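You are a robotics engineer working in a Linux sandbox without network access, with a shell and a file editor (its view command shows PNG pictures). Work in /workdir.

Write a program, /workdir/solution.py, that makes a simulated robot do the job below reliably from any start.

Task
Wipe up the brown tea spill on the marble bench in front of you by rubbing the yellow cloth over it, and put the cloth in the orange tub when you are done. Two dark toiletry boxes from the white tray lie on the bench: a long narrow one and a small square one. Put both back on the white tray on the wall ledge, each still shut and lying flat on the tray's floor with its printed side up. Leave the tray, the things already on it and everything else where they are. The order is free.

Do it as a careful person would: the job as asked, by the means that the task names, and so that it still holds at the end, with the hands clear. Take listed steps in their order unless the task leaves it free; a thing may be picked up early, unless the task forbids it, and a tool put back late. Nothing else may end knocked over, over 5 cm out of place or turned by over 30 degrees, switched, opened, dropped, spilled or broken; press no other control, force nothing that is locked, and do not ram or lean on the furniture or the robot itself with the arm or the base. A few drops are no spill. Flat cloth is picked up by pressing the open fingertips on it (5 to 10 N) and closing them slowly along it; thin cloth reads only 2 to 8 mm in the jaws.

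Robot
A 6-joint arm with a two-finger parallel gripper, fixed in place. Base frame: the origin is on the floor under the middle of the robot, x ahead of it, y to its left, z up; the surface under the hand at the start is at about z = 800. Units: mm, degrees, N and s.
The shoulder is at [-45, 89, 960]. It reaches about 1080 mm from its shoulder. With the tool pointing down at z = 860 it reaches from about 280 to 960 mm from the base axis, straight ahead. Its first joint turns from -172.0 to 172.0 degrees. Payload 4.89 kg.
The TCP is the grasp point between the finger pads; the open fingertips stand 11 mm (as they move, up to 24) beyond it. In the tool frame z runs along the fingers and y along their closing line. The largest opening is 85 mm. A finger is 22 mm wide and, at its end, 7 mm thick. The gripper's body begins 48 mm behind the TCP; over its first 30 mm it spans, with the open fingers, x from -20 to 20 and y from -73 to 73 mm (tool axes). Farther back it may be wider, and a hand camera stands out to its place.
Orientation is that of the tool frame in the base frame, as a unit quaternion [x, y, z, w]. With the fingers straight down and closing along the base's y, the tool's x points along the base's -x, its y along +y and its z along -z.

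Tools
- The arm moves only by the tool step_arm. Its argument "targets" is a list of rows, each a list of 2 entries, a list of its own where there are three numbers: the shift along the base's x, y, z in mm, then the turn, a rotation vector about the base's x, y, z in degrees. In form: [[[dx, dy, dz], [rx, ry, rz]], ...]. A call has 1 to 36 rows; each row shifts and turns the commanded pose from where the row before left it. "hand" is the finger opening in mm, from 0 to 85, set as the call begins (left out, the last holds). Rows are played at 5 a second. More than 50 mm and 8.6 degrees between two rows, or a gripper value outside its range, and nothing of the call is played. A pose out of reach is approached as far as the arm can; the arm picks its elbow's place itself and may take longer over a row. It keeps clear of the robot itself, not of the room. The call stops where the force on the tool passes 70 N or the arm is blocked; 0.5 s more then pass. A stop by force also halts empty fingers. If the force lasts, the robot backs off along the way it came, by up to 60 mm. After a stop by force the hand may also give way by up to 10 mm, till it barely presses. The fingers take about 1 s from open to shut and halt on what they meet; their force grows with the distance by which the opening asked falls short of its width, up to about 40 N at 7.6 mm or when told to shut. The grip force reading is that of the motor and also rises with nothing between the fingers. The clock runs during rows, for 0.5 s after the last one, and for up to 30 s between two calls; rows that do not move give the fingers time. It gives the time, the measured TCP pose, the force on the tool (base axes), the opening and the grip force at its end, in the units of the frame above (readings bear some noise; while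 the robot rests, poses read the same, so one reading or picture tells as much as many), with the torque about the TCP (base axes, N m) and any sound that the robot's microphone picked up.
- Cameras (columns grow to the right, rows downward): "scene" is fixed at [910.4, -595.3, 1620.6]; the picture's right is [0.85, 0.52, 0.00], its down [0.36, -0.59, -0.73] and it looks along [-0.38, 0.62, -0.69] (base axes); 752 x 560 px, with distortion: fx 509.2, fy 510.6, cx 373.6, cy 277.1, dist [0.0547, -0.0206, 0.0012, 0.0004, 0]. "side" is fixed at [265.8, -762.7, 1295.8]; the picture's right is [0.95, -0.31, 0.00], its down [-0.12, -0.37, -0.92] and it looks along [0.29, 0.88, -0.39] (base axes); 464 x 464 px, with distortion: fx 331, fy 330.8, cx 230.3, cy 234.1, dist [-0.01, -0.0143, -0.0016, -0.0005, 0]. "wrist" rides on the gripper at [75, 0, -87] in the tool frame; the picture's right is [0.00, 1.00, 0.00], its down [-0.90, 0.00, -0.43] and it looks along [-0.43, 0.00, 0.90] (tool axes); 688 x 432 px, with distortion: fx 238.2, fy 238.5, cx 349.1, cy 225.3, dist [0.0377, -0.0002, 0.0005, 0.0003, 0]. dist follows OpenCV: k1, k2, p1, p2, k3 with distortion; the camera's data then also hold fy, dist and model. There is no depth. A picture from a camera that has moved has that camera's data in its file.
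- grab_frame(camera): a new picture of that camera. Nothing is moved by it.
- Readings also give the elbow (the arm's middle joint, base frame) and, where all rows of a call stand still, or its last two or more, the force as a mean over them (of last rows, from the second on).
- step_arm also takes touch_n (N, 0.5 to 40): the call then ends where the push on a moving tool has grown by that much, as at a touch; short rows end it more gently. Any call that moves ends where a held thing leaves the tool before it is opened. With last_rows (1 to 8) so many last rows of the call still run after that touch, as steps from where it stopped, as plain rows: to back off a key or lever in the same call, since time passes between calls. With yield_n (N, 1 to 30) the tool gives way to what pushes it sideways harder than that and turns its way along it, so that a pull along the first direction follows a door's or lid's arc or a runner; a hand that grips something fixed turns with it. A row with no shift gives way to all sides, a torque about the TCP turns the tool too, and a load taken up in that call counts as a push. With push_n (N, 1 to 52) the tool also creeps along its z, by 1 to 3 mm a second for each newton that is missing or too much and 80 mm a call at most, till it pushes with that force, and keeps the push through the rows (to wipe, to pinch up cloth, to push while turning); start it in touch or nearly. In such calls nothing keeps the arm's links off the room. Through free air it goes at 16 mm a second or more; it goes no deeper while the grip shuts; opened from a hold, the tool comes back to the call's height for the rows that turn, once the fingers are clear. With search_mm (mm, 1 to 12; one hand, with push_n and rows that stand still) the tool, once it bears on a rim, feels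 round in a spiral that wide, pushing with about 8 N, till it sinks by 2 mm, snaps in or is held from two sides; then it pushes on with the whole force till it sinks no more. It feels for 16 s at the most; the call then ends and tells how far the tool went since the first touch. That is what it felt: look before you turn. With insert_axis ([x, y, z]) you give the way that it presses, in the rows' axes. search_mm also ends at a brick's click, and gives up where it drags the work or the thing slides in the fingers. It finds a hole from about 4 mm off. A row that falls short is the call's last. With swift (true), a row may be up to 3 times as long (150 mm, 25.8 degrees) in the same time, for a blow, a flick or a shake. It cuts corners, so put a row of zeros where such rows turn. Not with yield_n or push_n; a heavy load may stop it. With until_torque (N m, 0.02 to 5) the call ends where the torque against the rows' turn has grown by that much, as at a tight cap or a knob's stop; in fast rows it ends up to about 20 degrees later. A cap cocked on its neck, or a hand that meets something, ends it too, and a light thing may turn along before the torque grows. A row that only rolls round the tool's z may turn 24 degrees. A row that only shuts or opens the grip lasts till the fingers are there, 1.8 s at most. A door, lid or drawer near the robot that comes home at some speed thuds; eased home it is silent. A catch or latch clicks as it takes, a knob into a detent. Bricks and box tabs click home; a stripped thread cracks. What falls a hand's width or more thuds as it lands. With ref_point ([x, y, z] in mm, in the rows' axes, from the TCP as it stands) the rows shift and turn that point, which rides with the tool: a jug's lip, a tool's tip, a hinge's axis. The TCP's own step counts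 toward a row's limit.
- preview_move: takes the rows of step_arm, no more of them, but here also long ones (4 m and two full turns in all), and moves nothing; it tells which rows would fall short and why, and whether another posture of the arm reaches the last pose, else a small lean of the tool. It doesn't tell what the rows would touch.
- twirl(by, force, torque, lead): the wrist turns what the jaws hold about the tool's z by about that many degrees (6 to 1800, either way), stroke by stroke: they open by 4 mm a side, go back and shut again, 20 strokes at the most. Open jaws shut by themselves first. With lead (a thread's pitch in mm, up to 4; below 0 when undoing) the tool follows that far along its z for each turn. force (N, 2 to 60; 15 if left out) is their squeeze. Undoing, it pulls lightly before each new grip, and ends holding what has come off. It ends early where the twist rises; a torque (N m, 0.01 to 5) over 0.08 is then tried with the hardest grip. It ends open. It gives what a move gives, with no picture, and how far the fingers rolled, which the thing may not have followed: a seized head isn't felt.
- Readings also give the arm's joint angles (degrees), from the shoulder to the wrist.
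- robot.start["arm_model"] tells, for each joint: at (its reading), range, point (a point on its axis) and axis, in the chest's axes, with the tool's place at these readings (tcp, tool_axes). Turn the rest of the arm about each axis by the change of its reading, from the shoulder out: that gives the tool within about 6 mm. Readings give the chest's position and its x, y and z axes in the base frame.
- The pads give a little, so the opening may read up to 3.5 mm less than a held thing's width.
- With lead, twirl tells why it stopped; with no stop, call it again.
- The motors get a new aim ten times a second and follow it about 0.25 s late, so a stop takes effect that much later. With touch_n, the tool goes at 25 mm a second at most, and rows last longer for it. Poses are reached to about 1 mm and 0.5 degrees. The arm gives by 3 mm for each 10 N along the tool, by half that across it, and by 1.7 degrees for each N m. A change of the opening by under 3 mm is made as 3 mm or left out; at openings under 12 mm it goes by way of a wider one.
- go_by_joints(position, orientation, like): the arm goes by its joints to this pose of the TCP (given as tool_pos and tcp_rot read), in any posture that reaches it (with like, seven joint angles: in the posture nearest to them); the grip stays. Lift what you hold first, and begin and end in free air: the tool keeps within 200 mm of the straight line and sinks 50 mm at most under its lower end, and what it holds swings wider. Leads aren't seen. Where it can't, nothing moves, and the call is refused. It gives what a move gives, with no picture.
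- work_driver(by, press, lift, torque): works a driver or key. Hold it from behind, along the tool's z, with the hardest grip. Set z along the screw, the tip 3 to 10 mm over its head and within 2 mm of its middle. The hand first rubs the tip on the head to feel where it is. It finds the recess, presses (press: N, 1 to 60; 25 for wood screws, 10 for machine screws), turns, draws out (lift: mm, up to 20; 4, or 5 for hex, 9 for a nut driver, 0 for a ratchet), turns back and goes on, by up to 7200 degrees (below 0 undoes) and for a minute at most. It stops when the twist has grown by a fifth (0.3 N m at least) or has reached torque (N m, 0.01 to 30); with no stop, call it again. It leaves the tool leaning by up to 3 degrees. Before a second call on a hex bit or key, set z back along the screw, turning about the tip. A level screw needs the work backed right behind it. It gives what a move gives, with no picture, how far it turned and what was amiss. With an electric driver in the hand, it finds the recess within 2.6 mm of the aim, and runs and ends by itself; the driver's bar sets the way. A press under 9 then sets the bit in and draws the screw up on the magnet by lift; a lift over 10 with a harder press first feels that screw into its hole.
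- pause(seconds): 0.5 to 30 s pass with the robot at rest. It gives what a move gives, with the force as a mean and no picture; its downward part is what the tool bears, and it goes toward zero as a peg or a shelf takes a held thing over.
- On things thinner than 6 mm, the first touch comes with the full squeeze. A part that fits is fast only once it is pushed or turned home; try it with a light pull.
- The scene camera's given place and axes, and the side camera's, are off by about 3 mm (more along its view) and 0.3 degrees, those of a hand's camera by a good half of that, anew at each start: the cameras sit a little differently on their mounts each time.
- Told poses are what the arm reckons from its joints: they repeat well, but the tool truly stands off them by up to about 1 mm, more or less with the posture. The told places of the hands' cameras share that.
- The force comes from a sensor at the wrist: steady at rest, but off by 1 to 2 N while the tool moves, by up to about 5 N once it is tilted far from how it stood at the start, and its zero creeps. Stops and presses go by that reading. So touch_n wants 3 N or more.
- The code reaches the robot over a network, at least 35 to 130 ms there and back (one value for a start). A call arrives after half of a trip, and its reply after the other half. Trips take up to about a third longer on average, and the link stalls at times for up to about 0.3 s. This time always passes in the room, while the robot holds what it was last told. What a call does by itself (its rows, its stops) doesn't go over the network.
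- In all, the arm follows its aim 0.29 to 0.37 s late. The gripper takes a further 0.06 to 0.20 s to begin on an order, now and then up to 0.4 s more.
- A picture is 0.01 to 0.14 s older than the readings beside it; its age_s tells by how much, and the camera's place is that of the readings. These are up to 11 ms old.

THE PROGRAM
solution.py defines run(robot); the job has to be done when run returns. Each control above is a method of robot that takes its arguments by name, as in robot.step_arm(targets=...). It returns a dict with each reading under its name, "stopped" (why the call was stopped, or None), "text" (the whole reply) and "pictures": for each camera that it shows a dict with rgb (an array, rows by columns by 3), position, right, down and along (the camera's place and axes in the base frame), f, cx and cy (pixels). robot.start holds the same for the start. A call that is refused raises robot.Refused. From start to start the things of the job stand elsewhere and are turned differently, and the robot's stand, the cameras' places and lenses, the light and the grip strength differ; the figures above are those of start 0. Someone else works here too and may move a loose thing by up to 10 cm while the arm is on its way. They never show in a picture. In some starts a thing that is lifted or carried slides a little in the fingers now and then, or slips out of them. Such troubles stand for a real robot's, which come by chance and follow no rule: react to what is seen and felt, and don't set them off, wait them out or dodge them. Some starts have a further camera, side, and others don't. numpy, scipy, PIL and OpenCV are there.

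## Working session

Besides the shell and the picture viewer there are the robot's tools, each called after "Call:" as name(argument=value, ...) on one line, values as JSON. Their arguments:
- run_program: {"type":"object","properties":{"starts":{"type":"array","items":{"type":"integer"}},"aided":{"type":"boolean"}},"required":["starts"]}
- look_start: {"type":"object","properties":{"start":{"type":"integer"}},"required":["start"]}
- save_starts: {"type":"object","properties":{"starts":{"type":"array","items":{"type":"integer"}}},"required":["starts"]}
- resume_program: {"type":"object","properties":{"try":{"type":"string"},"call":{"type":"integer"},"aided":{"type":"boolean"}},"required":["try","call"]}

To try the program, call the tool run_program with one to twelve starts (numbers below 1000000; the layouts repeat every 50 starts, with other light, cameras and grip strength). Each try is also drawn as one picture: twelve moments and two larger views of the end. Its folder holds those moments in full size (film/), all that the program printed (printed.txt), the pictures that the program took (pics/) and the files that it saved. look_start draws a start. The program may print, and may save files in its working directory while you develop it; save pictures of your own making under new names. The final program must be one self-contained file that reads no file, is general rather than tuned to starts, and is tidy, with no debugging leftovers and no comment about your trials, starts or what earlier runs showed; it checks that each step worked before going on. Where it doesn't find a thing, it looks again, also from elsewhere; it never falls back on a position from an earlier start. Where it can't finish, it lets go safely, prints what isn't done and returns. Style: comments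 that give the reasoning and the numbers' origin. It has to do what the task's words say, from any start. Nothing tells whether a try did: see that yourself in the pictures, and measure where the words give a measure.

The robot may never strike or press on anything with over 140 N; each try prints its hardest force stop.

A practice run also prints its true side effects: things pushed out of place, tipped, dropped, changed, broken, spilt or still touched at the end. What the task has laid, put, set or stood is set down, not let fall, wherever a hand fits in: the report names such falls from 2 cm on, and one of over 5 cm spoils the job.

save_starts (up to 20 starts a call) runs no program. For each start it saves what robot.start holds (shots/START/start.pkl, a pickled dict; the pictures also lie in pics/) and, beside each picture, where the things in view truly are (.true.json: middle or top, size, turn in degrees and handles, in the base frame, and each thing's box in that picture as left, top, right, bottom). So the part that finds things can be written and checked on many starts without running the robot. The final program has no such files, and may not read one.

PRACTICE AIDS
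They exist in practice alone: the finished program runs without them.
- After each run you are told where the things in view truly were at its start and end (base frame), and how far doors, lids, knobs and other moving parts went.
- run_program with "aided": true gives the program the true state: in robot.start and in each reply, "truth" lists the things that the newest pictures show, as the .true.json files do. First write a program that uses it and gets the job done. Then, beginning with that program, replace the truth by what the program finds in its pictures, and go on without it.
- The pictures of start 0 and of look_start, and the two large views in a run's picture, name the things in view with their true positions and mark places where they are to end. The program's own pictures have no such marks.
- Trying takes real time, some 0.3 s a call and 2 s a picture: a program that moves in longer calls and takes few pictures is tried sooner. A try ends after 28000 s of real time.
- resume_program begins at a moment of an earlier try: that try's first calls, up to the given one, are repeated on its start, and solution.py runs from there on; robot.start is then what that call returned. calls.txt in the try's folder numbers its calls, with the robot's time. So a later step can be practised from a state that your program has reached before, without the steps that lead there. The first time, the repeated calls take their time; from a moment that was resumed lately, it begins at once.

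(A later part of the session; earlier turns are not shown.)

```bash
cd /workdir && cat src/10_head.py src/20_view.py src/30_arm.py
```

```text
"""Wipe up the tea, put the cloth in the tub, and lay both boxes on the tray.

Units are mm, degrees and N, in the robot's base frame. Only the sizes of the things are
known beforehand; every place is found in pictures and looked at again before it is used.
"""
import itertools
from dataclasses import dataclass

import cv2
import numpy as np
from scipy import ndimage, optimize
from scipy.spatial import KDTree
from scipy.spatial.transform import Rotation

BENCH_Z = 800.0                          # given height of the bench; the ledge is level with it
LONG_BOX = np.array([190., 30., 20.])    # outer sizes of the things
SQUARE_BOX = np.array([52.5, 52.5, 16.])
TRAY = np.array([284., 178., 16.])
TUB = np.array([380., 205., 78.])
TRAY_CORNER = 28.                        # radius of the rim's corners
TRAY_FLOOR = np.array([256., 150.])      # the flat part, inside the sloping rim
TRAY_FLOOR_Z = BENCH_Z + 3               # the tray's sheet is about 3 mm thick
CAMERA = np.array([75., 0., -87.])       # given place of the hand camera in the tool frame
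UP = np.array([0., 0., 1.])


class Trouble(Exception):
    """A step did not work; the message says which."""


class Missing(Trouble):
    """A thing was looked for from everywhere, in vain."""


# ------------------------------------------------------------------------------ geometry

def turn(axis, degrees):
    return Rotation.from_euler(axis, degrees, degrees=True).as_matrix()


def attitude(heading=0., lean=0., roll=0.):
    """Tool axes. With all zero the fingers point down and the camera is on the robot's side.

    Lean swings the fingers out towards the heading, about their closing line, so a box that
    is gripped with some lean and set down with the same lean lies level.
    """
    return turn('z', heading) @ turn('x', roll) @ turn('y', 180 - lean)


def wrap(angle, period=360.):
    return (angle + period / 2) % period - period / 2


def at_height(xy, z):
    xy = np.asarray(xy, float)[..., :2]
    return np.concatenate([xy, np.broadcast_to(z, xy.shape[:-1])[..., None]], -1)


def spin(xy, degrees):
    """Plane points turned about the origin; the angles broadcast against the points."""
    c, s = np.cos(np.radians(degrees)), np.sin(np.radians(degrees))
    xy = np.asarray(xy, float)
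    return np.stack([c * xy[..., 0] - s * xy[..., 1], s * xy[..., 0] + c * xy[..., 1]], -1)


def outside(xy, size, corner=0.):
    """Signed distance of points from a centred rectangle with rounded corners."""
    over = np.abs(xy) - (np.asarray(size[:2]) / 2 - corner)
    return np.linalg.norm(np.maximum(over, 0), axis=-1) + np.minimum(over.max(-1), 0) - corner


def outline(size, spacing):
    """Points round a centred rectangle, with its corners."""
    corners = np.array([[1, 1], [-1, 1], [-1, -1], [1, -1]]) * np.asarray(size[:2]) / 2
    return np.concatenate([
        np.linspace(a, b, int(np.ceil(np.linalg.norm(b - a) / spacing)), endpoint=False)
        for a, b in zip(corners, np.roll(corners, -1, 0))])


@dataclass
class Place:
    """Middle and turn of a thing, seen from above."""
    xy: np.ndarray
    yaw: float

    def to_base(self, own):
        return spin(own, self.yaw) + self.xy

    def to_own(self, points):
        return spin(np.asarray(points)[..., :2] - self.xy, -self.yaw)


# ------------------------------------------------------------------------------ pictures

class Grid:
    """Square cells on the ground plan; arrays over it are indexed [x, y]."""

    def __init__(self, low, high, cell):
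        self.low, self.cell = np.asarray(low, float), cell
        ranges = [np.arange(a, b, cell) for a, b in zip(low, high)]
        self.xy = np.stack(np.meshgrid(*ranges, indexing='ij'), -1)

    def read(self, array, xy):
        index = np.moveaxis((np.asarray(xy)[..., :2] - self.low) / self.cell, -1, 0)
        return ndimage.map_coordinates(array, index, order=1, mode='nearest')

    def blobs(self, mask, least_area):
        """Masks of the connected patches, largest first."""
        labels, _ = ndimage.label(mask)
        areas = np.bincount(labels.ravel())[1:] * self.cell ** 2
        return [labels == i + 1 for i in np.argsort(-areas) if areas[i] >= least_area]

    def rectangle(self, mask):
        """Place and size of the smallest rectangle round a patch; own x is the long side."""
        middle, (a, b), yaw = cv2.minAreaRect(self.xy[mask].astype(np.float32))
        return Place(np.array(middle), yaw + 90 * (a < b)), np.array([max(a, b), min(a, b)])


def around(xy, reach, cell):
    return Grid(np.asarray(xy)[:2] - reach, np.asarray(xy)[:2] + reach, cell)


def work_area(cell):
    """Everything ahead of the robot that it can reach."""
    return Grid((150, -650), (1200, 900), cell)


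def corners(size):
    return np.array(list(itertools.product((-.5, .5), repeat=3))) * size


class View:
    """A picture with its camera. Colours are relative to the marble, which is (1, 1, 1).

    That takes out exposure and colour cast, which differ from picture to picture.
    """

    def __init__(self, picture, covers=()):
        self.camera = picture
        self.position = np.array(picture['position'], float)
        self.axes = np.array([picture[k] for k in ('right', 'down', 'along')], float)
        raw = np.asarray(picture['rgb'], np.float32)
        self.usable = np.zeros(raw.shape[:2], np.uint8)
        self.usable[2:-2, 2:-2] = 1
        for points in covers:
            self.hide(points)
        self.rgb = raw / self._marble_colour(raw)
        self.light = self.rgb.mean(-1)
        red, green, blue = np.moveaxis(np.log(cv2.GaussianBlur(self.rgb, (0, 0), .8) + .03), -1, 0)
        self.red, self.yellow = red - green, green - blue      # tints, as log ratios
        self.warmth = self.red + self.yellow

    def _marble_colour(self, raw):
        """Marble is what most of the bright, nearly grey part of the work area consists of."""
        colours, seen = self.read(raw, at_height(Grid((250, -350), (1100, 650), 10).xy, BENCH_Z))
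        colours = colours[seen] if seen.sum() > 50 else raw[::8, ::8].reshape(-1, 3)
        grey = colours[colours.min(-1) >= .65 * colours.max(-1)]
        grey = grey if len(grey) > 20 else colours
        return np.maximum(np.median(grey[grey.sum(-1) >= np.percentile(grey.sum(-1), 45)], 0), 1)

    def hide(self, points):
        """Marks what lies behind the hull of these points as not seen."""
        pixels = self.project(points)
        pixels = pixels[(pixels > -1e4).all(-1)]
        if len(pixels) > 2:
            hull = cv2.convexHull(pixels.round().astype(np.int32))
            cv2.fillConvexPoly(self.usable, hull, 0)
            cv2.polylines(self.usable, [hull], True, 0, 7)

    def project(self, points):
        """Pixels of base-frame points; far off the picture for those behind the camera."""
        x, y, z = np.moveaxis((points - self.position) @ self.axes.T, -1, 0)
        ahead = z > np.hypot(x, y) / 4
        x, y = (np.where(ahead, v, 0) / np.where(ahead, z, 1) for v in (x, y))
        k1, k2, p1, p2, k3 = self.camera.get('dist', np.zeros(5))
        # The lens formula holds only inside the picture, and may fold back beyond its corners.
        r = np.minimum(x * x + y * y, 1.1 * (self.camera['cx'] ** 2 + self.camera['cy'] ** 2)
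                       / self.camera['f'] ** 2)
        gain = 1 + r * (k1 + r * (k2 + r * k3))
        u = x * gain + 2 * p1 * x * y + p2 * (r + 2 * x * x)
        v = y * gain + 2 * p2 * x * y + p1 * (r + 2 * y * y)
        pixels = np.stack([self.camera['cx'] + self.camera['f'] * u,
                           self.camera['cy'] + self.camera.get('fy', self.camera['f']) * v], -1)
        return np.where(ahead[..., None], pixels, -2e4)

    def read_pixels(self, image, pixels):
        """The image's values at these pixels, and which of them are really seen."""
        flat = pixels.reshape(-1, 2).astype(np.float32)
        sheet = np.resize(flat, (len(flat) // 512 + 1, 512, 2))        # remap wants a 2-D map
        values, seen = (
            cv2.remap(source, sheet, None, how).reshape(-1, *source.shape[2:])[:len(flat)]
            .reshape(pixels.shape[:-1] + source.shape[2:])
            for source, how in ((np.asarray(image, np.float32), cv2.INTER_LINEAR),
                                (self.usable, cv2.INTER_NEAREST)))
        return values, seen > 0

    def read(self, image, points):
        return self.read_pixels(image, self.project(points))


def vote(views, test, points):
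    """Per point: the share of the views that see it in which test holds, and their number."""
    yes = count = 0
    for view in views:
        value, seen = view.read(test(view), points)
        yes, count = yes + value * seen, count + seen
    return yes / np.maximum(count, 1), count


# ------------------------------------------------------------------------------- the arm

LEAST_BEND = 18.       # a straighter elbow gains under 10 mm of reach, and moves badly
MOST_BEND = 158.       # the elbow's range ends at 164 degrees


def tip_length(opening):
    """How far the fingertips stand beyond the TCP: they swing from 11 mm (open) to 24 (shut)."""
    return float(np.interp(opening, [19, 40, 53, 68, 85], [24, 22.3, 20, 16.5, 11]))


def hand_points(opening):
    """Points on the outside of the hand, in the tool frame (given sizes, and its pictures)."""
    half, tip = opening / 2, tip_length(opening)
    levels = [((-11, 0, 11), (half + 7,), tip),             # fingertips
              ((-11, 11), (half + 8,), tip - 18),
              ((-14, 14), (half + 22,), tip - 38),          # last finger links
              ((-20, 20), (64 + opening / 9,), -50),        # knuckles
              ((-20, 20), (64 + opening / 9,), -78),
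              ((-55,), (0, 45), -85),                       # block opposite the camera
              ((65, 90), (0, 45), -80),                     # camera
              ((102,), (0, 45), -108),
              ((-38, 38), (0, 38), -140)]                   # flange
    return np.unique([(x, side * y, z) for xs, ys, z in levels
                      for x in xs for y in ys for side in (-1, 1)], axis=0)


def finger_parts(opening):
    """Corner points of the parts of the hand that its own camera sees, in the tool frame."""
    half, tip = opening / 2, tip_length(opening)
    pad = [(12, half - 1, tip + 1), (12, half + 8, tip + 1),
           (12, half - 1, tip - 40), (12, half + 13, tip - 40)]
    link = [(14, half - 1, tip - 38), (19, half - 2, tip - 46), (15, half + 26, tip - 36),
            (20, 10, -62), (20, 75, -62)]
    palm = [(20, 0, -47), (20, 25, -47), (38, 0, -85), (38, 40, -85)]
    return [np.vstack([np.array(part) * (face, side, 1) for face in (-1, 1)])
            for part in (pad, link, palm) for side in (-1, 1)]


class Arm:
    """Moves the robot, keeps its newest readings and knows its reach."""

    def __init__(self, robot):
        self.robot = robot
        self.camera_error = np.zeros(3)      # of the hand camera's place, along its own axes
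        self._note(robot.start)
        model = robot.start['arm_model']
        chest = np.array(robot.start['chest position'])
        point, axis = np.array(model['point']), np.array(model['axis'])

        def link(a, b):
            return np.linalg.norm(np.cross(point[b] - point[a], axis[1]))

        self.shoulder = chest + point[0]
        self.upper_arm, self.forearm = link(1, 3), link(3, 4)
        self.side_step = (point[5] - point[0]) @ axis[1]
        self.wrist_step = (point[5] - point[6]) @ axis[5]
        self.hand_length = (np.array(model['tcp']) - point[5]) @ axis[6]

    def _note(self, reply):
        self.pos = np.array(reply['tool_pos'], float)
        self.axes = Rotation.from_quat(reply['tcp_rot']).as_matrix()
        self.elbow = np.array(reply['elbow'], float)
        self.opening, self.squeeze = reply['width'], reply['finger_force']
        self.stopped = reply['stopped']

    def posture(self, pos, axes):
        """Elbow bend, last joint's angle and the places of elbow and wrist, for many poses.

        Three of the joints are parallel, so this has a closed form. Bend 0 is out of reach.
        """
        along = axes[..., 2]
        knuckle = pos - self.hand_length * along
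        out = knuckle - self.shoulder
        radius = np.maximum(np.hypot(out[..., 0], out[..., 1]), self.side_step)
        swing = np.arctan2(out[..., 1], out[..., 0]) - np.arcsin(self.side_step / radius)
        side = np.stack([-np.sin(swing), np.cos(swing), 0 * swing], -1)
        back = np.cross(side, along)
        back /= np.linalg.norm(back, axis=-1, keepdims=True)
        corner = knuckle + self.wrist_step * back
        wrist = corner - self.side_step * side
        span = np.linalg.norm(wrist - self.shoulder, axis=-1, keepdims=True)
        line = (wrist - self.shoulder) / span
        a, b = self.upper_arm, self.forearm
        bend = np.arccos(np.clip((span[..., 0] ** 2 - a * a - b * b) / (2 * a * b), -1, 1))
        foot = (span ** 2 + a * a - b * b) / (2 * span)
        rise = np.sqrt(np.maximum(a * a - foot ** 2, 0))
        elbow = self.shoulder + foot * line + rise * np.cross(line, side)
        twist = np.arctan2(-(back * axes[..., 1]).sum(-1), (back * axes[..., 0]).sum(-1))
        return np.degrees(bend), np.degrees(twist), np.stack([elbow, wrist, corner, knuckle], -2)

    def play(self, rows, **options):
        """Plays rows of (shift, turn), 36 to a call. False if they were cut short."""
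        options = {name: float(value) for name, value in options.items()}
        for first in range(0, len(rows), 36):
            targets = [[[float(v) for v in part] for part in row] for row in rows[first:first + 36]]
            self._note(self.robot.step_arm(targets=targets, **options))
            if self.stopped:
                return False
        return True

    def stay(self, rows, **options):
        return self.play([(np.zeros(3), np.zeros(3))] * rows, **options)

    def angles(self, axes=None):
        """Heading, lean and roll, as attitude() takes them."""
        axes = self.axes if axes is None else axes
        heading, roll, pitch = Rotation.from_matrix(axes @ turn('y', 180)).as_euler('ZXY', True)
        return np.array([heading, -pitch, roll])

    def bearing(self, pos):
        """The first joint's angle with the tool pointing down at pos."""
        x, y = np.asarray(pos)[:2] - self.shoulder[:2]
        return np.degrees(np.arctan2(y, x) - np.arcsin(min(1, self.side_step / np.hypot(x, y))))

    def move(self, pos, axes=None, step=40., **options):
        """Goes along a straight line. False if the move was cut short.

        The heading is counted from the arm's own bearing, so that the hand turns the way
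        round that the last joint's range allows.
        """
        start, end = self.angles(), self.angles(axes)
        for angles, where in ((start, self.pos), (end, pos)):
            angles[0] = self.bearing(where) + wrap(angles[0] - self.bearing(where))
        shift = np.asarray(pos, float) - self.pos
        count = int(np.ceil(max(np.linalg.norm(shift) / step,
                                np.linalg.norm(end - start) / 7, 1)))   # a row allows 8.6 degrees
        way = Rotation.from_matrix([attitude(*a) for a in np.linspace(start, end, count + 1)])
        turns = (way[1:] * way[:-1].inv()).as_rotvec(degrees=True)
        return self.play([(shift / count, t) for t in turns], **options)

    def go(self, pos, axes=None, **options):
        """A move through free air, which has to arrive."""
        if not self.move(pos, axes, **options) or np.linalg.norm(self.pos - pos) > 10:
            raise Trouble(f'a move did not arrive ({self.stopped})')

    def reachable(self, pos, axes):
        """The point nearest to pos, at its height, where the arm is neither stretched nor folded."""
        pos = np.array(pos, float)
        outward = at_height(pos - self.shoulder, 0) / np.linalg.norm((pos - self.shoulder)[:2])
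        for _ in range(50):
            bend = self.posture(pos, np.stack([axes, attitude()]))[0]
            if bend.min() > 30 and bend.max() < MOST_BEND:
                break
            pos += outward * (-10 if bend.min() <= 30 else 5)
        return pos

    def look(self, camera='wrist'):
        """A new picture, in which the robot's own parts are marked as hiding what is behind."""
        picture = self.robot.grab_frame(camera=camera)['pictures'][camera]
        covers = [self.pos + part @ self.axes.T for part in finger_parts(self.opening)]
        if camera != 'wrist':
            joints = [self.shoulder - 200 * UP, self.shoulder, *self.posture(self.pos, self.axes)[2],
                      self.pos - 120 * self.axes[:, 2]]
            links = [*zip(joints, joints[1:]), (self.shoulder + self.elbow - joints[2], self.elbow)]
            covers += [(np.array(link)[:, None] + corners(120)).reshape(-1, 3) for link in links]
            return View(picture, covers)
        view = View(picture, covers)
        view.position += self.camera_error @ view.axes
        return view
```

```bash
cd /workdir && cat src/25_find.py
```

```text
# ------------------------------------------------------------------------ finding things
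#
# The colour limits lie between the materials' own (light, red, yellow) values:
# marble (1, 0, 0), tray (1, -.02, -.04), tea (.7, .07, .2), wood (.75, .25, .36),
# tub (.45, .58, .26), red cloth (.45, 1.4, -.16), yellow cloth (.7, 0, 3.5), boxes (.17, 0, 0).

def is_cloth(view):
    return (view.yellow > 1.6) & (np.abs(view.red) < .15) & (view.light > .2)


def is_tea(view):
    return ((view.yellow > .1) & (view.yellow < .34) & (view.red > .025) & (view.red < .14)
            & (view.light > .38))


def is_tub(view):
    return (view.red > .34) & (view.red < .95) & (view.yellow > .06) & (view.light > .16)


def is_tray(view):
    return (view.warmth < -.025) & (view.yellow > -.2) & (view.light > .55)


def is_marble(view):
    """Marble, also where a shadow darkens and warms it."""
    return (np.abs(view.yellow - .02) < .1) & (np.abs(view.red) < .05) & (view.light > .45)


def is_dark(view):
    """Black card. The lamp's sheen adds alike to it and to the marble, in squared values."""
    value = view.rgb.max(-1)
    ground = cv2.morphologyEx(value, cv2.MORPH_CLOSE, np.ones((45, 45)))
    return ((value < .4) | (ground ** 2 - value ** 2 > .7)) & (np.abs(view.red) < .2)


def is_thing(view):
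    """Whatever is neither marble nor the white tray."""
    return (view.light < .36) | (np.abs(view.red) > .11) | (np.abs(view.yellow) > .25)


def find_cloth(views):
    """Place and size of the largest yellow patch, or None."""
    grid = work_area(4)
    share, _ = vote(views, is_cloth, at_height(grid.xy, BENCH_Z + 15))
    for patch in grid.blobs(ndimage.binary_opening(share > .5), 3000):
        place, size = grid.rectangle(patch)
        return Place(grid.xy[patch].mean(0), place.yaw), size
    return None


def find_spill(views):
    """The points of the largest tea-coloured patch that has marble round it, or None.

    The floor tiles are tea-coloured too, but only a patch at the bench's height has the same
    outline in views from different places.
    """
    grid = work_area(3)
    points, patches = at_height(grid.xy, BENCH_Z), []
    for view in views:
        tea, marble = (vote([view], test, points)[0] > .5 for test in (is_tea, is_marble))
        for patch in grid.blobs(ndimage.binary_opening(tea, iterations=2), 1500):
            away = ndimage.distance_transform_edt(~patch) * grid.cell
            whole = min(away[[0, -1]].min(), away[:, [0, -1]].min()) > 20
            if whole and marble[(away > 10) & (away < 30)].mean() > .75:
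                patches.append((view.position, tea & (away < 25)))       # with its thin tongues
    pairs = [((a & b).sum(), a | b) for (here, a), (there, b) in itertools.combinations(patches, 2)
             if np.linalg.norm(here - there) > 100 and (a & b).sum() > .6 * (a | b).sum()]
    return grid.xy[max(pairs, key=lambda pair: pair[0])[1]] if pairs else None


def best_matches(grid, inner, outer, size, count, turn_step):
    """Places where a rectangle is best filled by the map inner and ringed by the map outer."""
    offsets = around((0, 0), np.ceil((np.hypot(*size[:2]) / 2 + 20) / grid.cell) * grid.cell,
                     grid.cell).xy[1:, 1:]
    yaws = np.arange(0, 90 if size[0] == size[1] else 180, turn_step)
    scores = []
    for yaw in yaws:
        away = outside(spin(offsets, -yaw), size)
        parts = ((inner, away < -2), (outer, (away > 3) & (away < 16)))
        scores.append(np.prod([cv2.filter2D(np.float32(image), -1, np.float32(part / part.sum()),
                                            borderType=cv2.BORDER_CONSTANT)
                               for image, part in parts], 0))
    best, which = np.max(scores, 0), np.argmax(scores, 0)
    for _ in range(count):
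        peak = np.unravel_index(best.argmax(), best.shape)
        if best[peak] < .25:
            return
        yield Place(grid.xy[peak], yaws[which[peak]])
        best[np.linalg.norm(grid.xy - grid.xy[peak], axis=-1) < max(35, size[1] / 3)] = 0


def find_tub(views):
    """The tub's place and the middle of what stands in it (None if nothing does), or None."""
    grid = work_area(5)
    share, count = vote(views, is_tub, at_height(grid.xy, BENCH_Z + TUB[2]))
    for tub in best_matches(grid, np.where(count > 0, share, .3), 1 - share ** 2, TUB, 1, 3):
        depth = -outside(tub.to_own(grid.xy), TUB)
        if (share * (count > 0))[depth > 0].mean() > .45:
            other = np.maximum(.7 - share, 0) * ((depth > 30) & (count > 0))
            if other.sum() * grid.cell ** 2 < 200:
                return tub, None
            return tub, np.average(grid.xy.reshape(-1, 2), 0, other.ravel())
    return None


def rim_score(views, poses, camera_error=np.zeros(3)):
    """For rows of x, y and yaw: how much of a tray's rim shows there, up to 1.

    The rim is a thin bright line, and the tray is bluer than all that lies outside of it.
    """
    core = outline(TRAY[:2] - 2 * TRAY_CORNER, 10)
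    normal = np.sign(core) * (np.abs(core) > TRAY[:2] / 2 - TRAY_CORNER - 1)
    normal /= np.linalg.norm(normal, axis=-1, keepdims=True)
    probes = core + normal * (TRAY_CORNER + np.array([-6.5, -2, 2.5, 5]))[:, None, None]
    points = at_height(spin(probes[:, None], poses[:, 2:]) + poses[:, None, :2], BENCH_Z + TRAY[2] - 1)
    found = count = 0
    for view in views:
        pixels = view.project(points - camera_error @ view.axes)
        (inner, crest, outer, _), seen = view.read_pixels(view.light, pixels)
        tint = view.read_pixels(view.warmth, pixels)[0]
        ridge = crest - .75 * np.maximum(inner, outer) - .25 * np.minimum(inner, outer)
        step = (tint[3] - tint[0]) * (tint[0] < .02) * (inner > .35)
        found += ((np.tanh(ridge / .08) + np.tanh(step / .06)) / 2 * seen.all(0)).sum(1)
        count += seen.all(0).sum(1)
    return found / np.maximum(count, len(core) * .4)


def fit_tray(views, guess, reach=24):
    """Slides the tray's outline onto its rim. Returns the place and its score."""
    best = np.array([*guess.xy, guess.yaw])
    for shift, angle, steps in ((reach, 6, reach // 4 * 2 + 1), (3, 2, 7), (1, .6, 5)):
        shifts = np.linspace(-shift, shift, steps)
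        poses = best + list(itertools.product(shifts, shifts, np.linspace(-angle, angle, 5)))
        scores = rim_score(views, poses)
        best = poses[scores.argmax()]
    return Place(best[:2], best[2]), scores.max()


def find_tray(views, grid):
    """The tray's place, or None. Basin and bath have its colour; its rim tells it from them."""
    points = at_height(grid.xy, BENCH_Z + 10)
    share, count = vote(views, is_tray, points)
    blue = np.minimum(share * 1.5, 1)                      # a shadow hides the tint in some views
    unknown = np.where(count > 0, .6 * vote(views, is_thing, points)[0], .4)
    fits = [fit_tray(views, guess) for guess in
            best_matches(grid, np.maximum(blue, unknown), 1 - blue, TRAY, 6, 6)]
    place, score = max(fits, key=lambda fit: fit[1], default=(None, 0))
    DEBUG('tray', [round(f[1], 2) for f in fits])
    return place if score > .45 else None


def tray_in_place(view, tray):
    """Whether the rim shows where it was, and about as well as anywhere within 10 cm."""
    here, nearby = (fit_tray([view], tray, reach)[1] for reach in (4, 100))
    return here > max(.4, nearby - .13)


def calibrate_camera(views, tray):
    """How far the hand camera sits off its told place, along its own axes.

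    That error turns with the hand, so only the right one makes views from several sides
    agree on where the tray's rim is.
    """
    def misfit(change):
        pose = np.array([[*tray.xy, tray.yaw]]) + change[:3] * (1, 1, .3)
        return (change[3:] ** 2).sum() / 3000 - rim_score(views, pose, change[3:])[0]

    change = np.zeros(6)
    for spread in (3, -2, 1):
        change = optimize.minimize(misfit, change, method='Nelder-Mead', options={
            'initial_simplex': change + spread * np.eye(7, 6), 'xatol': .1, 'maxfev': 300}).x
    return change[3:] if np.linalg.norm(change[3:]) < 9 else np.zeros(3)


def room_on_tray(views, tray):
    """A function that gives the distance from the things on the tray, in its own frame.

    A thing covers its spot at the floor and a little above it; what it only hides from one
    camera is not covered at both heights.
    """
    grid = Grid(-TRAY[:2] / 2 - 40, TRAY[:2] / 2 + 40, 2)
    xy = tray.to_base(grid.xy)
    taken, unseen = False, True
    for view in views:
        thing, seen = view.read(is_thing(view), np.stack([at_height(xy, TRAY_FLOOR_Z + height)
                                                           for height in (2, 14)]))
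        taken, unseen = taken | ((thing > .5) & seen).all(0), unseen & ~seen.all(0)
    taken = ndimage.binary_opening((taken | unseen) & (outside(grid.xy, TRAY, TRAY_CORNER) < -8), iterations=3)
    distance = ndimage.distance_transform_edt(~taken) * grid.cell if taken.any() else taken + 200.
    return lambda own: grid.read(distance, own) - 1


@dataclass
class Box:
    """A box in space; size runs along its own axes."""
    middle: np.ndarray
    axes: np.ndarray
    size: np.ndarray

    @property
    def yaw(self):
        return np.degrees(np.arctan2(self.axes[1, 0], self.axes[0, 0]))

    def to_base(self, own):
        return self.middle + own @ self.axes.T

    def corners(self):
        return self.to_base(corners(self.size))

    def moved(self, change):
        """Shifted (mm) and turned (degrees) along its own axes."""
        return Box(self.to_base(change[:3]),
                   self.axes @ Rotation.from_rotvec(change[3:], degrees=True).as_matrix(), self.size)

    def contour(self, eye):
        """Own points along the edges that bound its silhouette, and the edges' directions."""
        own_eye = (eye - self.middle) @ self.axes
        points, ways = [], []
        for along, sign_a, sign_b in itertools.product(range(3), (-1, 1), (-1, 1)):
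            a, b = (along + 1) % 3, (along + 2) % 3
            if (sign_a * own_eye[a] > self.size[a] / 2) != (sign_b * own_eye[b] > self.size[b] / 2):
                count = int(2 * np.sqrt(self.size[along]))
                edge = np.zeros((count, 3))
                edge[:, along], edge[:, a], edge[:, b] = np.linspace(-.85, .85, count), sign_a, sign_b
                points.append(edge * self.size / 2)
                ways.append(np.tile(np.eye(3)[along], (count, 1)))
        return np.vstack(points), np.vstack(ways)


def contour_matches(view, box, reach):
    """Looks across the box's contour, up to reach mm, for the step from dark to light.

    Returns own points, outward normals and matched pixels, and whether each step is a clear one.
    """
    own, ways = box.contour(view.position)
    pixels = view.project(box.to_base(own))
    normals = (view.project(box.to_base(own + ways)) - pixels)[:, ::-1] * (1, -1)
    normals /= np.linalg.norm(normals, axis=1, keepdims=True) + 1e-9
    normals *= np.sign(((pixels - pixels.mean(0)) * normals).sum(1, keepdims=True))
    span = np.clip(reach * view.camera['f'] / np.linalg.norm(box.middle - view.position), 2.5, 40)
    steps = np.arange(-span - 1.5, span + 1.6, .25)
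    level, seen = view.read_pixels(np.sqrt(view.rgb.max(-1)),
                                   pixels[:, None] + steps[:, None] * normals[:, None])
    rise = ndimage.gaussian_filter1d(level, 4, axis=1, order=1, mode='nearest')[:, 6:-6] * 10
    rise *= seen[:, :-12] & seen[:, 12:] & (level[:, :-12] < .92)        # the inner side is dark
    peak = (rise * (1 - .3 * (steps[6:-6] / span) ** 2)).argmax(1)
    keep = seen[:, len(steps) // 2 - 8:len(steps) // 2 + 8].all(1)
    matched = pixels + steps[6:-6][peak, None] * normals
    return own[keep], normals[keep], matched[keep], (rise.max(1) > .1)[keep]


def fit_box(views, guess, slack, reaches=(12, 7, 4, 3)):
    """Fits a box to its silhouettes. slack: how far each of its shifts and turns may be off.

    Returns the box and the shares of its ends and of its sides that then lie on a clear edge.
    """
    slack = np.asarray(slack, float)

    def misses(box, matches):
        return np.concatenate([((view.project(box.to_base(own)) - matched) * normals).sum(1)[clear]
                               for view, (own, normals, matched, clear) in zip(views, matches)])

    change = np.zeros(6)
    for reach in reaches:
        matches = [contour_matches(view, guess.moved(change), reach) for view in views]
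        change = optimize.least_squares(
            lambda c, m=matches: np.append(misses(guess.moved(c), m), c / slack),
            change, loss='soft_l1', f_scale=.7, x_scale=slack, max_nfev=15).x
    box = guess.moved(change)
    pixel_per_mm = max(v.camera['f'] / np.linalg.norm(box.middle - v.position) for v in views)
    hit = np.abs(misses(box, matches)) < max(1.2, 1.5 * pixel_per_mm)
    own, _, _, clear = (np.concatenate(column) for column in zip(*matches))
    at_end = np.abs(own[:, 0]) == box.size[0] / 2
    return box, [hit[part[clear]].sum() / max(part.sum(), 8) for part in (at_end, ~at_end)]


def box_guesses(views, size, grid, allowed, count):
    """Boxes lying on the bench's level wherever a dark patch has about the right shape."""
    share, seen = vote(views, is_dark, at_height(grid.xy, BENCH_Z + size[2] * .7))
    inner = np.where(seen > 0, np.minimum(share * 1.3, 1), .3) * allowed(grid.xy)
    return [Box(at_height(place.xy, BENCH_Z + size[2] / 2), turn('z', place.yaw), size)
            for place in best_matches(grid, inner, 1 - share, size, count, 1000 / size[0] // 1)]


def shows_print(views, box):
    """Whether the upper face bears light lettering; the other faces are plain."""
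    face = Grid(-box.size[:2] / 2 + 5, box.size[:2] / 2 - 5, 1)
    areas = []
    for view in views:
        light, seen = view.read(view.light, box.to_base(at_height(face.xy, box.size[2] / 2)))
        ground = ndimage.grey_opening(light, (17, 17))
        areas.append(((light - ground > .1) & (ground < .3) & seen).sum())
    DEBUG('print', areas)
    return max(areas) > 30                                  # mm2; the emblem alone has about 100


def skyline(views, middle):
    """Points on the upper edges of all that stands round middle, glass included.

    The views are laid over one another at one height after the other; their fine detail
    agrees only at the height where it really is.
    """
    grid, heights = around(middle, 250, 2.), BENCH_Z + np.arange(-4, 180, 4.)
    details = [np.log(view.light + .1) for view in views]
    points, scores = [], []
    for z in heights:
        total = squares = count = np.float32(0)
        for view, detail in zip(views, details):
            level, seen = view.read(detail, at_height(grid.xy, z))
            seen = cv2.erode(np.float32(seen), np.ones((9, 9)))
            fine = cv2.GaussianBlur(level, (0, 0), .8) - cv2.GaussianBlur(level, (0, 0), 2.5)
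            fine *= seen / np.sqrt(cv2.GaussianBlur(fine ** 2, (0, 0), 3) + .012 ** 2)   # grain
            total, squares, count = total + fine, squares + fine ** 2, count + seen
        agreement = cv2.GaussianBlur((total ** 2 - squares) / np.maximum(count * (count - 1), 6),
                                     (0, 0), 2.5)
        sure = (agreement > .36) & (outside(grid.xy - middle[:2], (480, 480)) < 0)    # 3+ views
        points.append(at_height(grid.xy[sure], z))
        scores.append(agreement[sure])
    points, scores = np.vstack(points), np.concatenate(scores)
    # An edge also meets others by chance, but less well than it meets itself.
    beaten = 0
    for view in views:
        pixels = view.project(points).round().astype(int)
        _, ray = np.unique(pixels[:, 0] * 4096 + pixels[:, 1], return_inverse=True)
        best = np.zeros(len(points))
        np.maximum.at(best, ray, scores)
        beaten = beaten + (scores < best[ray] - .03) * view.read(view.light, points)[1]
    points = points[beaten == 0]
    return points[KDTree(points).query_ball_point(points, 14, return_length=True) > 30]
```

```bash
cd /workdir && cat src/40_plan.py stress.py
```

```text
# ------------------------------------------------------------------------------ planning

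APPROACH_GAP = 20.     # the jaws open this much wider than a box to take it
RELEASE_GAP = 10.      # and this much to let it go
TIP_GAP = 1.5          # fingertips stay above what a box lies on by about the arm's pose error

# Leaning lengthens the reach; past 30 degrees the camera would come too low. Rolling does so
# too, but a box then meets the tray with one edge first, so it costs more.
LEANS = (0, 10, 20, 30)
ROLLS = (0, -7, 7, -14, 14)
WORST_COST = 40.       # what about 2 mm of clearance costs


@dataclass
class Laying:
    """Where on the tray a box is to lie (own x along the hand's heading), and the hand's roll."""
    cost: float
    place: Place
    roll: float


def grip_offset(size, lean):
    """The middle of a properly gripped box, in the tool frame."""
    tip_height = TIP_GAP + 11 * np.sin(np.radians(abs(lean)))      # a finger is 22 mm wide
    return tip_length(size[1]) * UP + attitude(0, lean).T @ UP * (size[2] / 2 - tip_height)


def shortfall(room, wanted):
    """Cost of having less room than wanted: 0 at wanted, 1 at half of it, steep towards none."""
    return np.maximum(wanted / np.maximum(room, 1e-3) - 1, 0) ** 2


def free_spots(arm, size, tray, room):
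    """Rows of own x, y, turn and clearance for every way in which a box fits on the tray.

    room(points) is the distance from the things on the tray, in the tray's own frame.
    """
    spots = np.array(list(itertools.product(
        np.arange(-102, 103, 6.), np.arange(-56, 57, 4.), np.arange(-180, 180, 7.5))))
    spots = spots[np.abs(wrap(spots[:, 2] + tray.yaw - arm.bearing(tray.xy))) <= 125]
    for spacing in (200, 14):                # the corners alone rule out most
        edge = spin(outline(size, spacing)[None], spots[:, 2:3]) + spots[:, None, :2]
        gap = np.minimum(room(edge), -outside(edge, TRAY_FLOOR, 15)).min(1)
        spots = np.column_stack([spots[:, :3], gap])[gap > 3]
    return spots


def layings(arm, size, tray, room, spots, lean):
    """Rows of cost, own x, y, turn and roll for the spots that the hand gets to, best first."""
    best = np.column_stack([np.full(len(spots), np.inf), spots[:, :3], np.zeros(len(spots))])
    if not len(spots):
        return best
    middle = at_height(tray.to_base(spots[:, :2]), TRAY_FLOOR_Z + size[2] / 2)
    heading = turn('z', spots[:, 2:3] + tray.yaw)
    # The wall can be no nearer than the tray's far edge.
    wall = tray.to_base(outline(TRAY - 2 * TRAY_CORNER, 300))[:, 0].max() + TRAY_CORNER
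    hand = hand_points(size[1] + RELEASE_GAP)
    for roll in ROLLS:
        axes = heading @ attitude(0, lean, roll)
        pos = middle - axes @ grip_offset(size, lean)
        bend = arm.posture(pos + 40 * UP, axes)[0]
        ok = np.flatnonzero(bend > LEAST_BEND)
        points = pos[ok, None] + hand @ axes[ok].transpose(0, 2, 1)
        own, height = tray.to_own(points), points[..., 2] - BENCH_Z
        free = np.minimum.reduce([np.maximum(room(own), height - 30),    # toiletries are lower
                                  np.maximum(4 - outside(own, TRAY_FLOOR, 15), height - TRAY[2]),
                                  wall - points[..., 0]]).min(1)
        cost = (shortfall(spots[ok, 3], 16) + shortfall(free, 12)
                + shortfall(bend[ok] - LEAST_BEND, 16) + (lean / 30) ** 2 + abs(roll) / 7)
        better = cost < best[ok, 0]
        best[ok[better], 0], best[ok[better], 4] = cost[better], roll
    best = best[best[:, 0] < WORST_COST]
    return best[np.argsort(best[:, 0], kind='stable')]


def plan_layings(arm, size, tray, room, next_size=None):
    """For each lean, the best laying of a box that also leaves a good one for the next box."""
    later = np.zeros((0, 5))
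    if next_size is not None:
        spots = free_spots(arm, next_size, tray, room)
        spots = spots[::len(spots) // 4000 + 1]
        later = np.vstack([layings(arm, next_size, tray, room, spots, lean) for lean in (10, 30)])
        fingers = outline((22, next_size[1] + RELEASE_GAP + 14), 100)       # each is 7 mm thick
        shape = np.vstack([outline(next_size, 27), fingers])
        taken = spin(shape[None], later[:, 3:4]) + later[:, None, 1:3]
    spots, plans = free_spots(arm, size, tray, room), {}
    for lean in LEANS:
        for cost, x, y, angle, roll in layings(arm, size, tray, room, spots, lean)[:150]:
            place = Place(np.array([x, y]), angle)
            if len(later):
                gap = outside(place.to_own(taken), size).min(1)
                cost += min(2 * WORST_COST, (later[:, 0] + shortfall(gap, 18)).min())
            if lean not in plans or cost < plans[lean].cost:
                plans[lean] = Laying(cost, place, roll)
    return plans


def laying_pose(tray, laying, hold):
    """The tool's pose for setting down a box; hold is that box in the tool frame."""
    axes = turn('z', tray.yaw + laying.place.yaw) @ turn('x', laying.roll) @ hold.axes.T
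    middle = at_height(tray.to_base(laying.place.xy), TRAY_FLOOR_Z + hold.size[2] / 2)
    return middle - axes @ hold.middle, axes


def grip_pose(box, quarter, lean, roll):
    """The tool's pose for gripping a box, headed so many quarter turns from its own x."""
    axes = attitude(box.yaw + 90 * quarter, lean, roll)
    raised = (box.size[1] + APPROACH_GAP + 14) / 2 * np.sin(np.radians(abs(roll)))
    return box.middle + raised * UP - axes @ grip_offset(box.size, lean), axes


def plan_grip(arm, box, obstacles, lean_costs):
    """Quarter, lean and roll of the grip that keeps the hand clearest of the obstacle points."""
    best, choice = np.inf, None
    hand = hand_points(box.size[1] + APPROACH_GAP)
    tall = obstacles[:, 2] > box.middle[2] + 30
    quarters = range(0, 4, 1 if box.size[0] == box.size[1] else 2)
    for quarter, lean, roll in itertools.product(quarters, lean_costs, ROLLS):
        pos, axes = grip_pose(box, quarter, lean, roll)
        bend, twist, joints = arm.posture(np.stack([pos, pos + 40 * UP]), axes)
        if bend.min() < LEAST_BEND or bend.max() > MOST_BEND or np.abs(twist).max() > 150:
            continue
        wrist = (joints[0, 1:, None] + corners((70, 70, 120))).reshape(-1, 3)
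        away = np.vstack([pos + hand @ axes.T, wrist])[:, None] - obstacles
        away[..., 2] = np.maximum(away[..., 2], 0)         # an obstacle reaches down to the bench
        room = np.linalg.norm(away, axis=-1).min(0)
        # Brushing something low is a small matter, since the way down is guarded by touch.
        cost = (lean_costs[lean] + shortfall(room[tall].min(initial=100) + 3, 25)
                + shortfall(room[~tall].min(initial=100) + 8, 18) + abs(roll) + abs(twist[0]) / 400)
        DEBUG('grip', quarter, lean, round(room[tall].min(initial=100)), round(room[~tall].min(initial=100)), round(cost, 2)) if roll == 0 else 0
        if cost < best:
            best, choice = cost, (quarter, lean, roll)
    if choice is None:
        raise Trouble('it cannot be both gripped and laid down within reach')
    return choice




# ---- practice harness: lets go of the load once on the way
class Dropper(Spy):
    job = None; when = {}
    def step_arm(s, **k):
        j = s.job; test = s.when.get(j.held.name) if j and j.held else None
        if test and set(k) == {'targets'}:
            P = j.arm.pos + np.cumsum([t[0] for t in k['targets']], 0)
            hit = [i for i, p in enumerate(P) if test[0](p, j)]
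            if hit:
                test.pop(0); i = hit[0]
                if i: Spy.step_arm(s, targets=k['targets'][:i])
                Spy.step_arm(s, targets=k['targets'][i:i + 3], hand=85. if j.held is j.cloth else j.arm.opening + 6)
                r = dict(Spy.step_arm(s, targets=[[[0, 0, 0], [0, 0, 0]]] * 3, hand=j.held.grip))
                _log(f'! DROP {j.held.name} {P[i].round()}'); r['stopped'] = 'left the tool'
                return r
        return Spy.step_arm(s, **k)
def run(robot):
    rng = np.random.default_rng(int(abs(sum(robot.start['tool_pos'])) * 10) + SEED)
    d = Dropper(robot); d.job = job = Job(d)
    def pick():
        kind = rng.choice(KINDS)
        if kind == 0: z = rng.uniform(860, 990); return lambda p, j: p[2] > z
        if kind == 1: x = rng.uniform(430, 560); return lambda p, j: p[0] > x and p[2] > 990
        z = rng.uniform(890, 990); return lambda p, j: p[0] > 860 and p[2] < z
    d.when = {c.name: [pick()] for c in job.cartons}
    print([job.attempt(c.name, job.return_box, c) for c in job.cartons + job.cartons[:1]])
```

```bash
cd /workdir && ls runs runs/011 runs/011/* | head -70; cat devtail.py; cat thover.py; cat rep.sh; cat mont.py; cat dev.py; cat ed.py
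```

```text
runs:
003_start5
004_start0
004_start4
004_start5
004_start7
005_start1
006_start10
006_start2
006_start3
006_start6
006_start8
006_start9
007_start11
007_start12
007_start13
007_start14
007_start15
007_start16
007_start17
007_start18
008_start13
008_start19
008_start20
008_start21
008_start22
008_start23
008_start24
008_start25
009_start19
010_start20
010_start22
010_start23
010_start25
010_start26
010_start27
010_start28
010_start29
011_start50
011_start52
011_start59
011_start62


np.set_printoptions(precision=1, suppress=True, legacy='1.25')
Box.tilt = property(lambda s: np.degrees(np.arccos(np.clip(s.axes[2, 2], -1, 1))))
_n = [0]
def _log(s): open('log.txt', 'a').write(s.replace('array', '') + '\n')
def DEBUG(*a):
    if a[0] == 'skyline':
        _n[0] += 1; np.save(f'sky{_n[0]}.npy', a[1]); return
    _log('# ' + ' '.join(map(str, a)))
_print = print
def print(*a):
    _log('! ' + ' '.join(map(str, a))); _print(' '.join(map(str, a))[:150])
class Spy:
    def __init__(s, robot):
        s.r = robot; s.start = robot.start; s.Refused = robot.Refused
    def step_arm(s, **k):
        r = s.r.step_arm(**k); n = len(k.pop('targets'))
        extra = [l for l in r['text'].split('\n') if 'sound' in l or 'heard' in l]
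        _log(f"{n} {k} -> {r['t']} {r['tool_pos']} {r['contact_force']} w{r['width']} f{r['finger_force']} b{r['joint angles'][3]:.0f} {(r['stopped'] or '')[:90]} {extra or ''}")
        return r
    def grab_frame(s, **k):
        _log(f"look {k['camera']}")
        return s.r.grab_frame(**k)
_run = run
def run(robot): _run(Spy(robot))
from dev import *
from lib import *
import glob,time,re
np.set_printoptions(precision=1,suppress=True,legacy='1.25')
num=lambda s:[float(x) for x in re.findall(r'-?\d+\.?\d*(?:e-?\d+)?',s)]
def walk(R):
    pics=iter([f for f in sorted(glob.glob(R+'/pics/*.png')) if '/000_' not in f]);n=0;w=85;err=np.zeros(3);st={}
    for l in open(R+'/log.txt'):
        if l[0] not in '#!':
            n+=1
            if l.startswith('look'): st['pic']=next(pics)
            else: st['w']=float(re.search(r' w([\d.]+)',l)[1])
        elif l.startswith('# tray at'): v=num(l);st['tray']=Place(np.array(v[:2]),v[2]);st['err']=np.array(v[3:])
        elif l.startswith('# plan'): st['grip']=num(l)[:3]
        elif l.startswith('# box'): st['size']=LONG_BOX if 'long' in l else SQUARE_BOX
        yield l,st
if __name__=='__main__':
  for R in sorted(glob.glob('runs/00[67]_*')):
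    for l,st in walk(R):
        if l.startswith('# in hand'):
            v=view(st['pic'],st['w']);a=FakeArm(v.camera);v.position+=st['err']@v.axes;size=st['size'];lean=st['grip'][1]
            g=Box(a.pos+a.axes@grip_offset(size,lean),a.axes@attitude(0,lean).T,size)
            b,sc=fit_box([v],g,(6,2,6,.5,4,.5));v.hide(b.corners())
            p,s=fit_tray([v],st['tray'],4);t=time.time();q,s2=fit_tray([v],st['tray'],100)
            print(R[5:],size[0],lean,(b.middle-g.middle)@g.axes,np.array(sc),'| %.2f %.2f'%(s,s2),q.xy-st['tray'].xy,round(time.time()-t,1))
#!/bin/bash
for R in "$@"; do echo -n "${R#runs/} "; grep -E '^(!|# (plan|in hand|touch|approach|tray at))' $R/log.txt | sed -E 's/Laying.cost=([0-9]*\.[0-9])[0-9e-]*,.*roll=(.*)\.0\)/c\1 r\2/; s/# touch (.*)/T\1 |/; s/# tray at.*\) ([0-9.]+) .*/t\1/; s/# (plan|in hand|approach)//; s/\b0\./\./g' | tr -s ' \n' ' '; echo; done
import sys,cv2,numpy as np
def mont(files,out,cols=3,scale=1.0,labels=None):
    ims=[]
    for i,f in enumerate(files):
        im=cv2.imread(f) if isinstance(f,str) else f.copy()
        im=cv2.resize(im,None,fx=scale,fy=scale,interpolation=cv2.INTER_AREA if scale<1 else cv2.INTER_CUBIC)
        cv2.putText(im,str(labels[i]) if labels else (f[-28:] if isinstance(f,str) else str(i)),(4,16),0,0.5,(0,255,255),1)
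        ims.append(im)
    h=max(i.shape[0] for i in ims);w=max(i.shape[1] for i in ims)
    rows=(len(ims)+cols-1)//cols
    M=np.zeros((rows*h,cols*w,3),np.uint8)
    for i,im in enumerate(ims):
        M[i//cols*h:i//cols*h+im.shape[0],i%cols*w:i%cols*w+im.shape[1]]=im
    cv2.imwrite(out,M)
if __name__=='__main__':
    mont(sys.argv[4:],sys.argv[1],int(sys.argv[2]),float(sys.argv[3]))
import cv2,numpy as np,json,pickle
def load(s): return pickle.load(open(f'shots/{s}/start.pkl','rb'))
def truth(s):
    T={}
    for c in ['scene','wrist','side']:
        try:
            for t in json.load(open(f'shots/{s}/pics/000_{c}.true.json'))['things']: T[t['name']]=t
        except FileNotFoundError: pass
    return T
def loadpic(png):
    p=json.load(open(png[:-4]+'.json'))
    p={k:(np.array(v) if isinstance(v,list) else v) for k,v in p.items()}
    p['rgb']=cv2.imread(png)[:,:,::-1].copy()
    return p
def project(p,P):
    d=np.asarray(P,float)-p['position']
    z=d@p['along'];z=np.where(z>1,z,np.nan)
    x=d@p['right']/z;y=d@p['down']/z
    k1,k2,p1,p2,k3=p['dist'];r=x*x+y*y
    g=1+k1*r+k2*r*r+k3*r**3
    return np.stack([p['cx']+p['f']*(x*g+2*p1*x*y+p2*(r+2*x*x)),p['cy']+p['fy']*(y*g+p1*(r+2*y*y)+2*p2*x*y)],-1)
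def ortho(p,x0,x1,y0,y1,z,res=1.0,grid=0):
    X,Y=np.meshgrid(np.arange(x0,x1,res),np.arange(y1,y0,-res))
    uv=np.nan_to_num(project(p,np.stack([X,Y,np.full_like(X,z)],-1)),nan=-9).astype(np.float32)
    im=cv2.remap(p['rgb'],uv[...,0],uv[...,1],cv2.INTER_CUBIC)[:,:,::-1].copy()
    if grid:
        for x in range(int(np.ceil(x0/grid))*grid,int(x1),grid):
            c=int((x-x0)/res);cv2.line(im,(c,0),(c,im.shape[0]),(0,160,160),1);cv2.putText(im,str(x),(c+2,12),0,0.4,(0,255,255))
        for y in range(int(np.ceil(y0/grid))*grid,int(y1),grid):
            c=int((y1-y)/res);cv2.line(im,(0,c),(im.shape[1],c),(0,160,160),1);cv2.putText(im,str(y),(2,c-2),0,0.4,(0,255,255))
    return im
class FakeArm:
    def __init__(s,p,w=85):
        C=np.array([p['right'],p['down'],p['along']]).T
        M=np.array([[0,1,0],[-.9025,0,-.4307],[-.4307,0,.9025]]).T
        s.axes=C@M.T;s.pos=p['position']-s.axes@[75,0,-87];s.opening=w
def view(png,w=85):
    import lib
    p=loadpic(png);a=FakeArm(p,w);return lib.View(p,[a.pos+q@a.axes.T for q in lib.finger_parts(w)] if 'wrist' in png else [])
def show(v,mask=True):
    im=np.clip(v.rgb[:,:,::-1]*170,0,255).astype(np.uint8).copy()
    if mask: im[v.usable==0,2]=np.maximum(im[v.usable==0,2],110)
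    return im
def survey(R):
    import glob
    fs=sorted(glob.glob(R+'/pics/*.png'));fs=[f for f in fs if '/000_' not in f][:5]
    return [view(f) for f in fs],fs
def sub(f,a,b):
    s=open(f).read();assert s.count(a)==1,(f,a,s.count(a));open(f,'w').write(s.replace(a,b))
def between(f,a,b,new):
    s=open(f).read();i=s.index(a);j=s.index(b,i) if b else len(s);open(f,'w').write(s[:i]+new+s[j:])ls: cannot access 'runs/011': No such file or directory
ls: cannot access 'runs/011/*': No such file or directory
```

```bash
cd /workdir && grep -E '^(!|#)' runs/011_start59/log.txt | grep -v '# grip' | cut -c1-170 | head -50; ls runs/011_start59 runs/011_start59/film
```

```text
# tray [0.75, 0.19, 0.07, 0.13, 0.06, 0.25]
# tray [0.82, 0.43, 0.4, 0.36, 0.06, 0.3]
# tray at Place(xy=([904.5, 108. ]), yaw=96.0) 0.88 [ 0.7  2.1 -0.9]
# box long box [ 377.7 -100.   808.3] 90 1 [1.  0.9]
# print [25, 542, 341]
# box long box [796.  430.6 816. ] 44 1 [0.5 0.5]
# box long box [772.5 419.8 797.3] 44 3 [0.4 0.5]
# box long box [380.  -99.4 809.9] 90 1 [1.  0.7]
# print [658, 276, 296, 0]
# plan (2, 0, 0) Laying(cost=0.1111111111111111, place=Place(xy=([-12.,  24.]), yaw=-7.5), roll=0.0)
# hover [-0.   0.7 -1.2] -0.2 [1. 1.]
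! DROP long box [882.  94. 873.]
! long box: a move did not arrive (left the tool)
# tray [0.89, 0.14, 0.37, 0.15, 0.09, 0.2]
# tray at Place(xy=([904.5, 108.5]), yaw=96.0) 0.89 [0. 0. 0.]
# box long box [882.4  93.9 812. ] 89 7 [0.9 1. ]
# print [248, 510, 611, 616]
# box long box [794.7 192.4 782.1] 91 9 [0.5 0.5]
! long box: it cannot be both gripped and laid down within reach
# box long box [882.5  94.  811.9] 88 8 [0.9 1. ]
# print [260, 512, 597, 622]
# box long box [796.1 192.2 781.3] 91 14 [0.5 0.6]
! long box: it cannot be both gripped and laid down within reach
# box long box [882.4  94.1 811.8] 88 8 [0.9 1. ]
# print [281, 546, 598, 614]
# box long box [796.3 192.1 781. ] 91 14 [0.5 0.5]
! long box: it cannot be both gripped and laid down within reach
# box long box [882.7  94.  811.9] 88 8 [1. 1.]
# print [237, 501, 625, 608]
# box long box [794.6 192.7 782. ] 91 8 [0.4 0.6]
! long box: it cannot be both gripped and laid down within reach
# box long box [882.4  94.  811.9] 89 8 [0.9 1. ]
# print [291, 526, 574, 628]
# box long box [795.2 193.1 779.3] 91 10 [0.4 0.6]
! long box: it cannot be both gripped and laid down within reach
# box square box [517.5 -60.7 805.8] 1 2 [1. 1.]
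# print [76, 477, 552]
# box square box [ 795.8 -376.5  808.7] 49 2 [0.4 0.9]
# box square box [519.5 -59.6 808.1] 0 2 [0.9 0.9]
# print [431, 460, 0, 0]
# box square box [ 711.6 -212.9  822.8] 89 0 [0.3 0.4]
# plan (3, 0, 0) Laying(cost=0.0690313594265773, place=Place(xy=([-60., -28.]), yaw=-97.5), roll=0.0)
# hover [ 0.1 -0.5 -0.1] 0.3 [1. 1.]
! DROP square box [925.  51. 911.]
! square box: a move did not arrive (left the tool)
# tray [0.88, 0.17, 0.37, 0.12, 0.46, 0.21]
# tray at Place(xy=([904.5, 108. ]), yaw=96.3) 0.88 [0. 0. 0.]
# box square box [932.5  49.2 809.1] -4 9 [1. 1.]
# print [452, 476, 592, 579]
# box square box [712.7 288.2 795.8] 91 29 [0.4 0.5]
runs/011_start59:
calls.txt
film
film.png
log.txt
pics
printed.txt
sky1.npy
sky10.npy
sky11.npy
sky12.npy
sky13.npy
sky14.npy
sky15.npy
sky16.npy
sky17.npy
sky18.npy
sky2.npy
sky3.npy
sky4.npy
sky5.npy
sky6.npy
sky7.npy
sky8.npy
sky9.npy
solution.py

runs/011_start59/film:
00_0s.png
01_9s.png
02_34s.png
03_57s.png
04_74s.png
05_101s.png
06_120s.png
07_160s.png
08_189s.png
09_221s.png
10_279s.png
11_323s.png
```

```bash
cd /workdir && for s in 50 52 59 62; do echo == $s; grep -E '^! ' runs/011_start$s/log.txt | uniq | cut -c1-120; done; tail -5 runs/011_start62/printed.txt; tail -3 runs/011_start62/calls.txt | cut -c1-200
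```

```text
== 50
! DROP long box [ 492. -123.  995.]
! long box: a move did not arrive (left the tool)
! long box: the fingers met something beside it
! DROP square box [ 522. -106.  868.]
! square box: a move did not arrive (left the tool)
! [True, True, True]
== 52
! DROP long box [ 380. -100.  920.]
! long box: a move did not arrive (left the tool)
! DROP square box [519. -58. 919.]
! square box: a move did not arrive (left the tool)
! [True, True, True]
== 59
! DROP long box [882.  94. 873.]
! long box: a move did not arrive (left the tool)
! long box: it cannot be both gripped and laid down within reach
! DROP square box [925.  51. 911.]
! square box: a move did not arrive (left the tool)
! square box: it cannot be both gripped and laid down within reach
! long box: it cannot be both gripped and laid down within reach
! [False, False, False]
== 62
! DROP long box [ 456. -129.  995.]
! long box: a move did not arrive (left the tool)
! DROP square box [ 536. -109.  995.]
! square box: a move did not arrive (left the tool)
! [True, True, True]
long box: a move did not arrive (left the tool)
square box: a move did not arrive (left the tool)
[True, True, True]
130 226.6 s grab_frame
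131 229.3 s step_arm
132 229.4 s grab_frame
```

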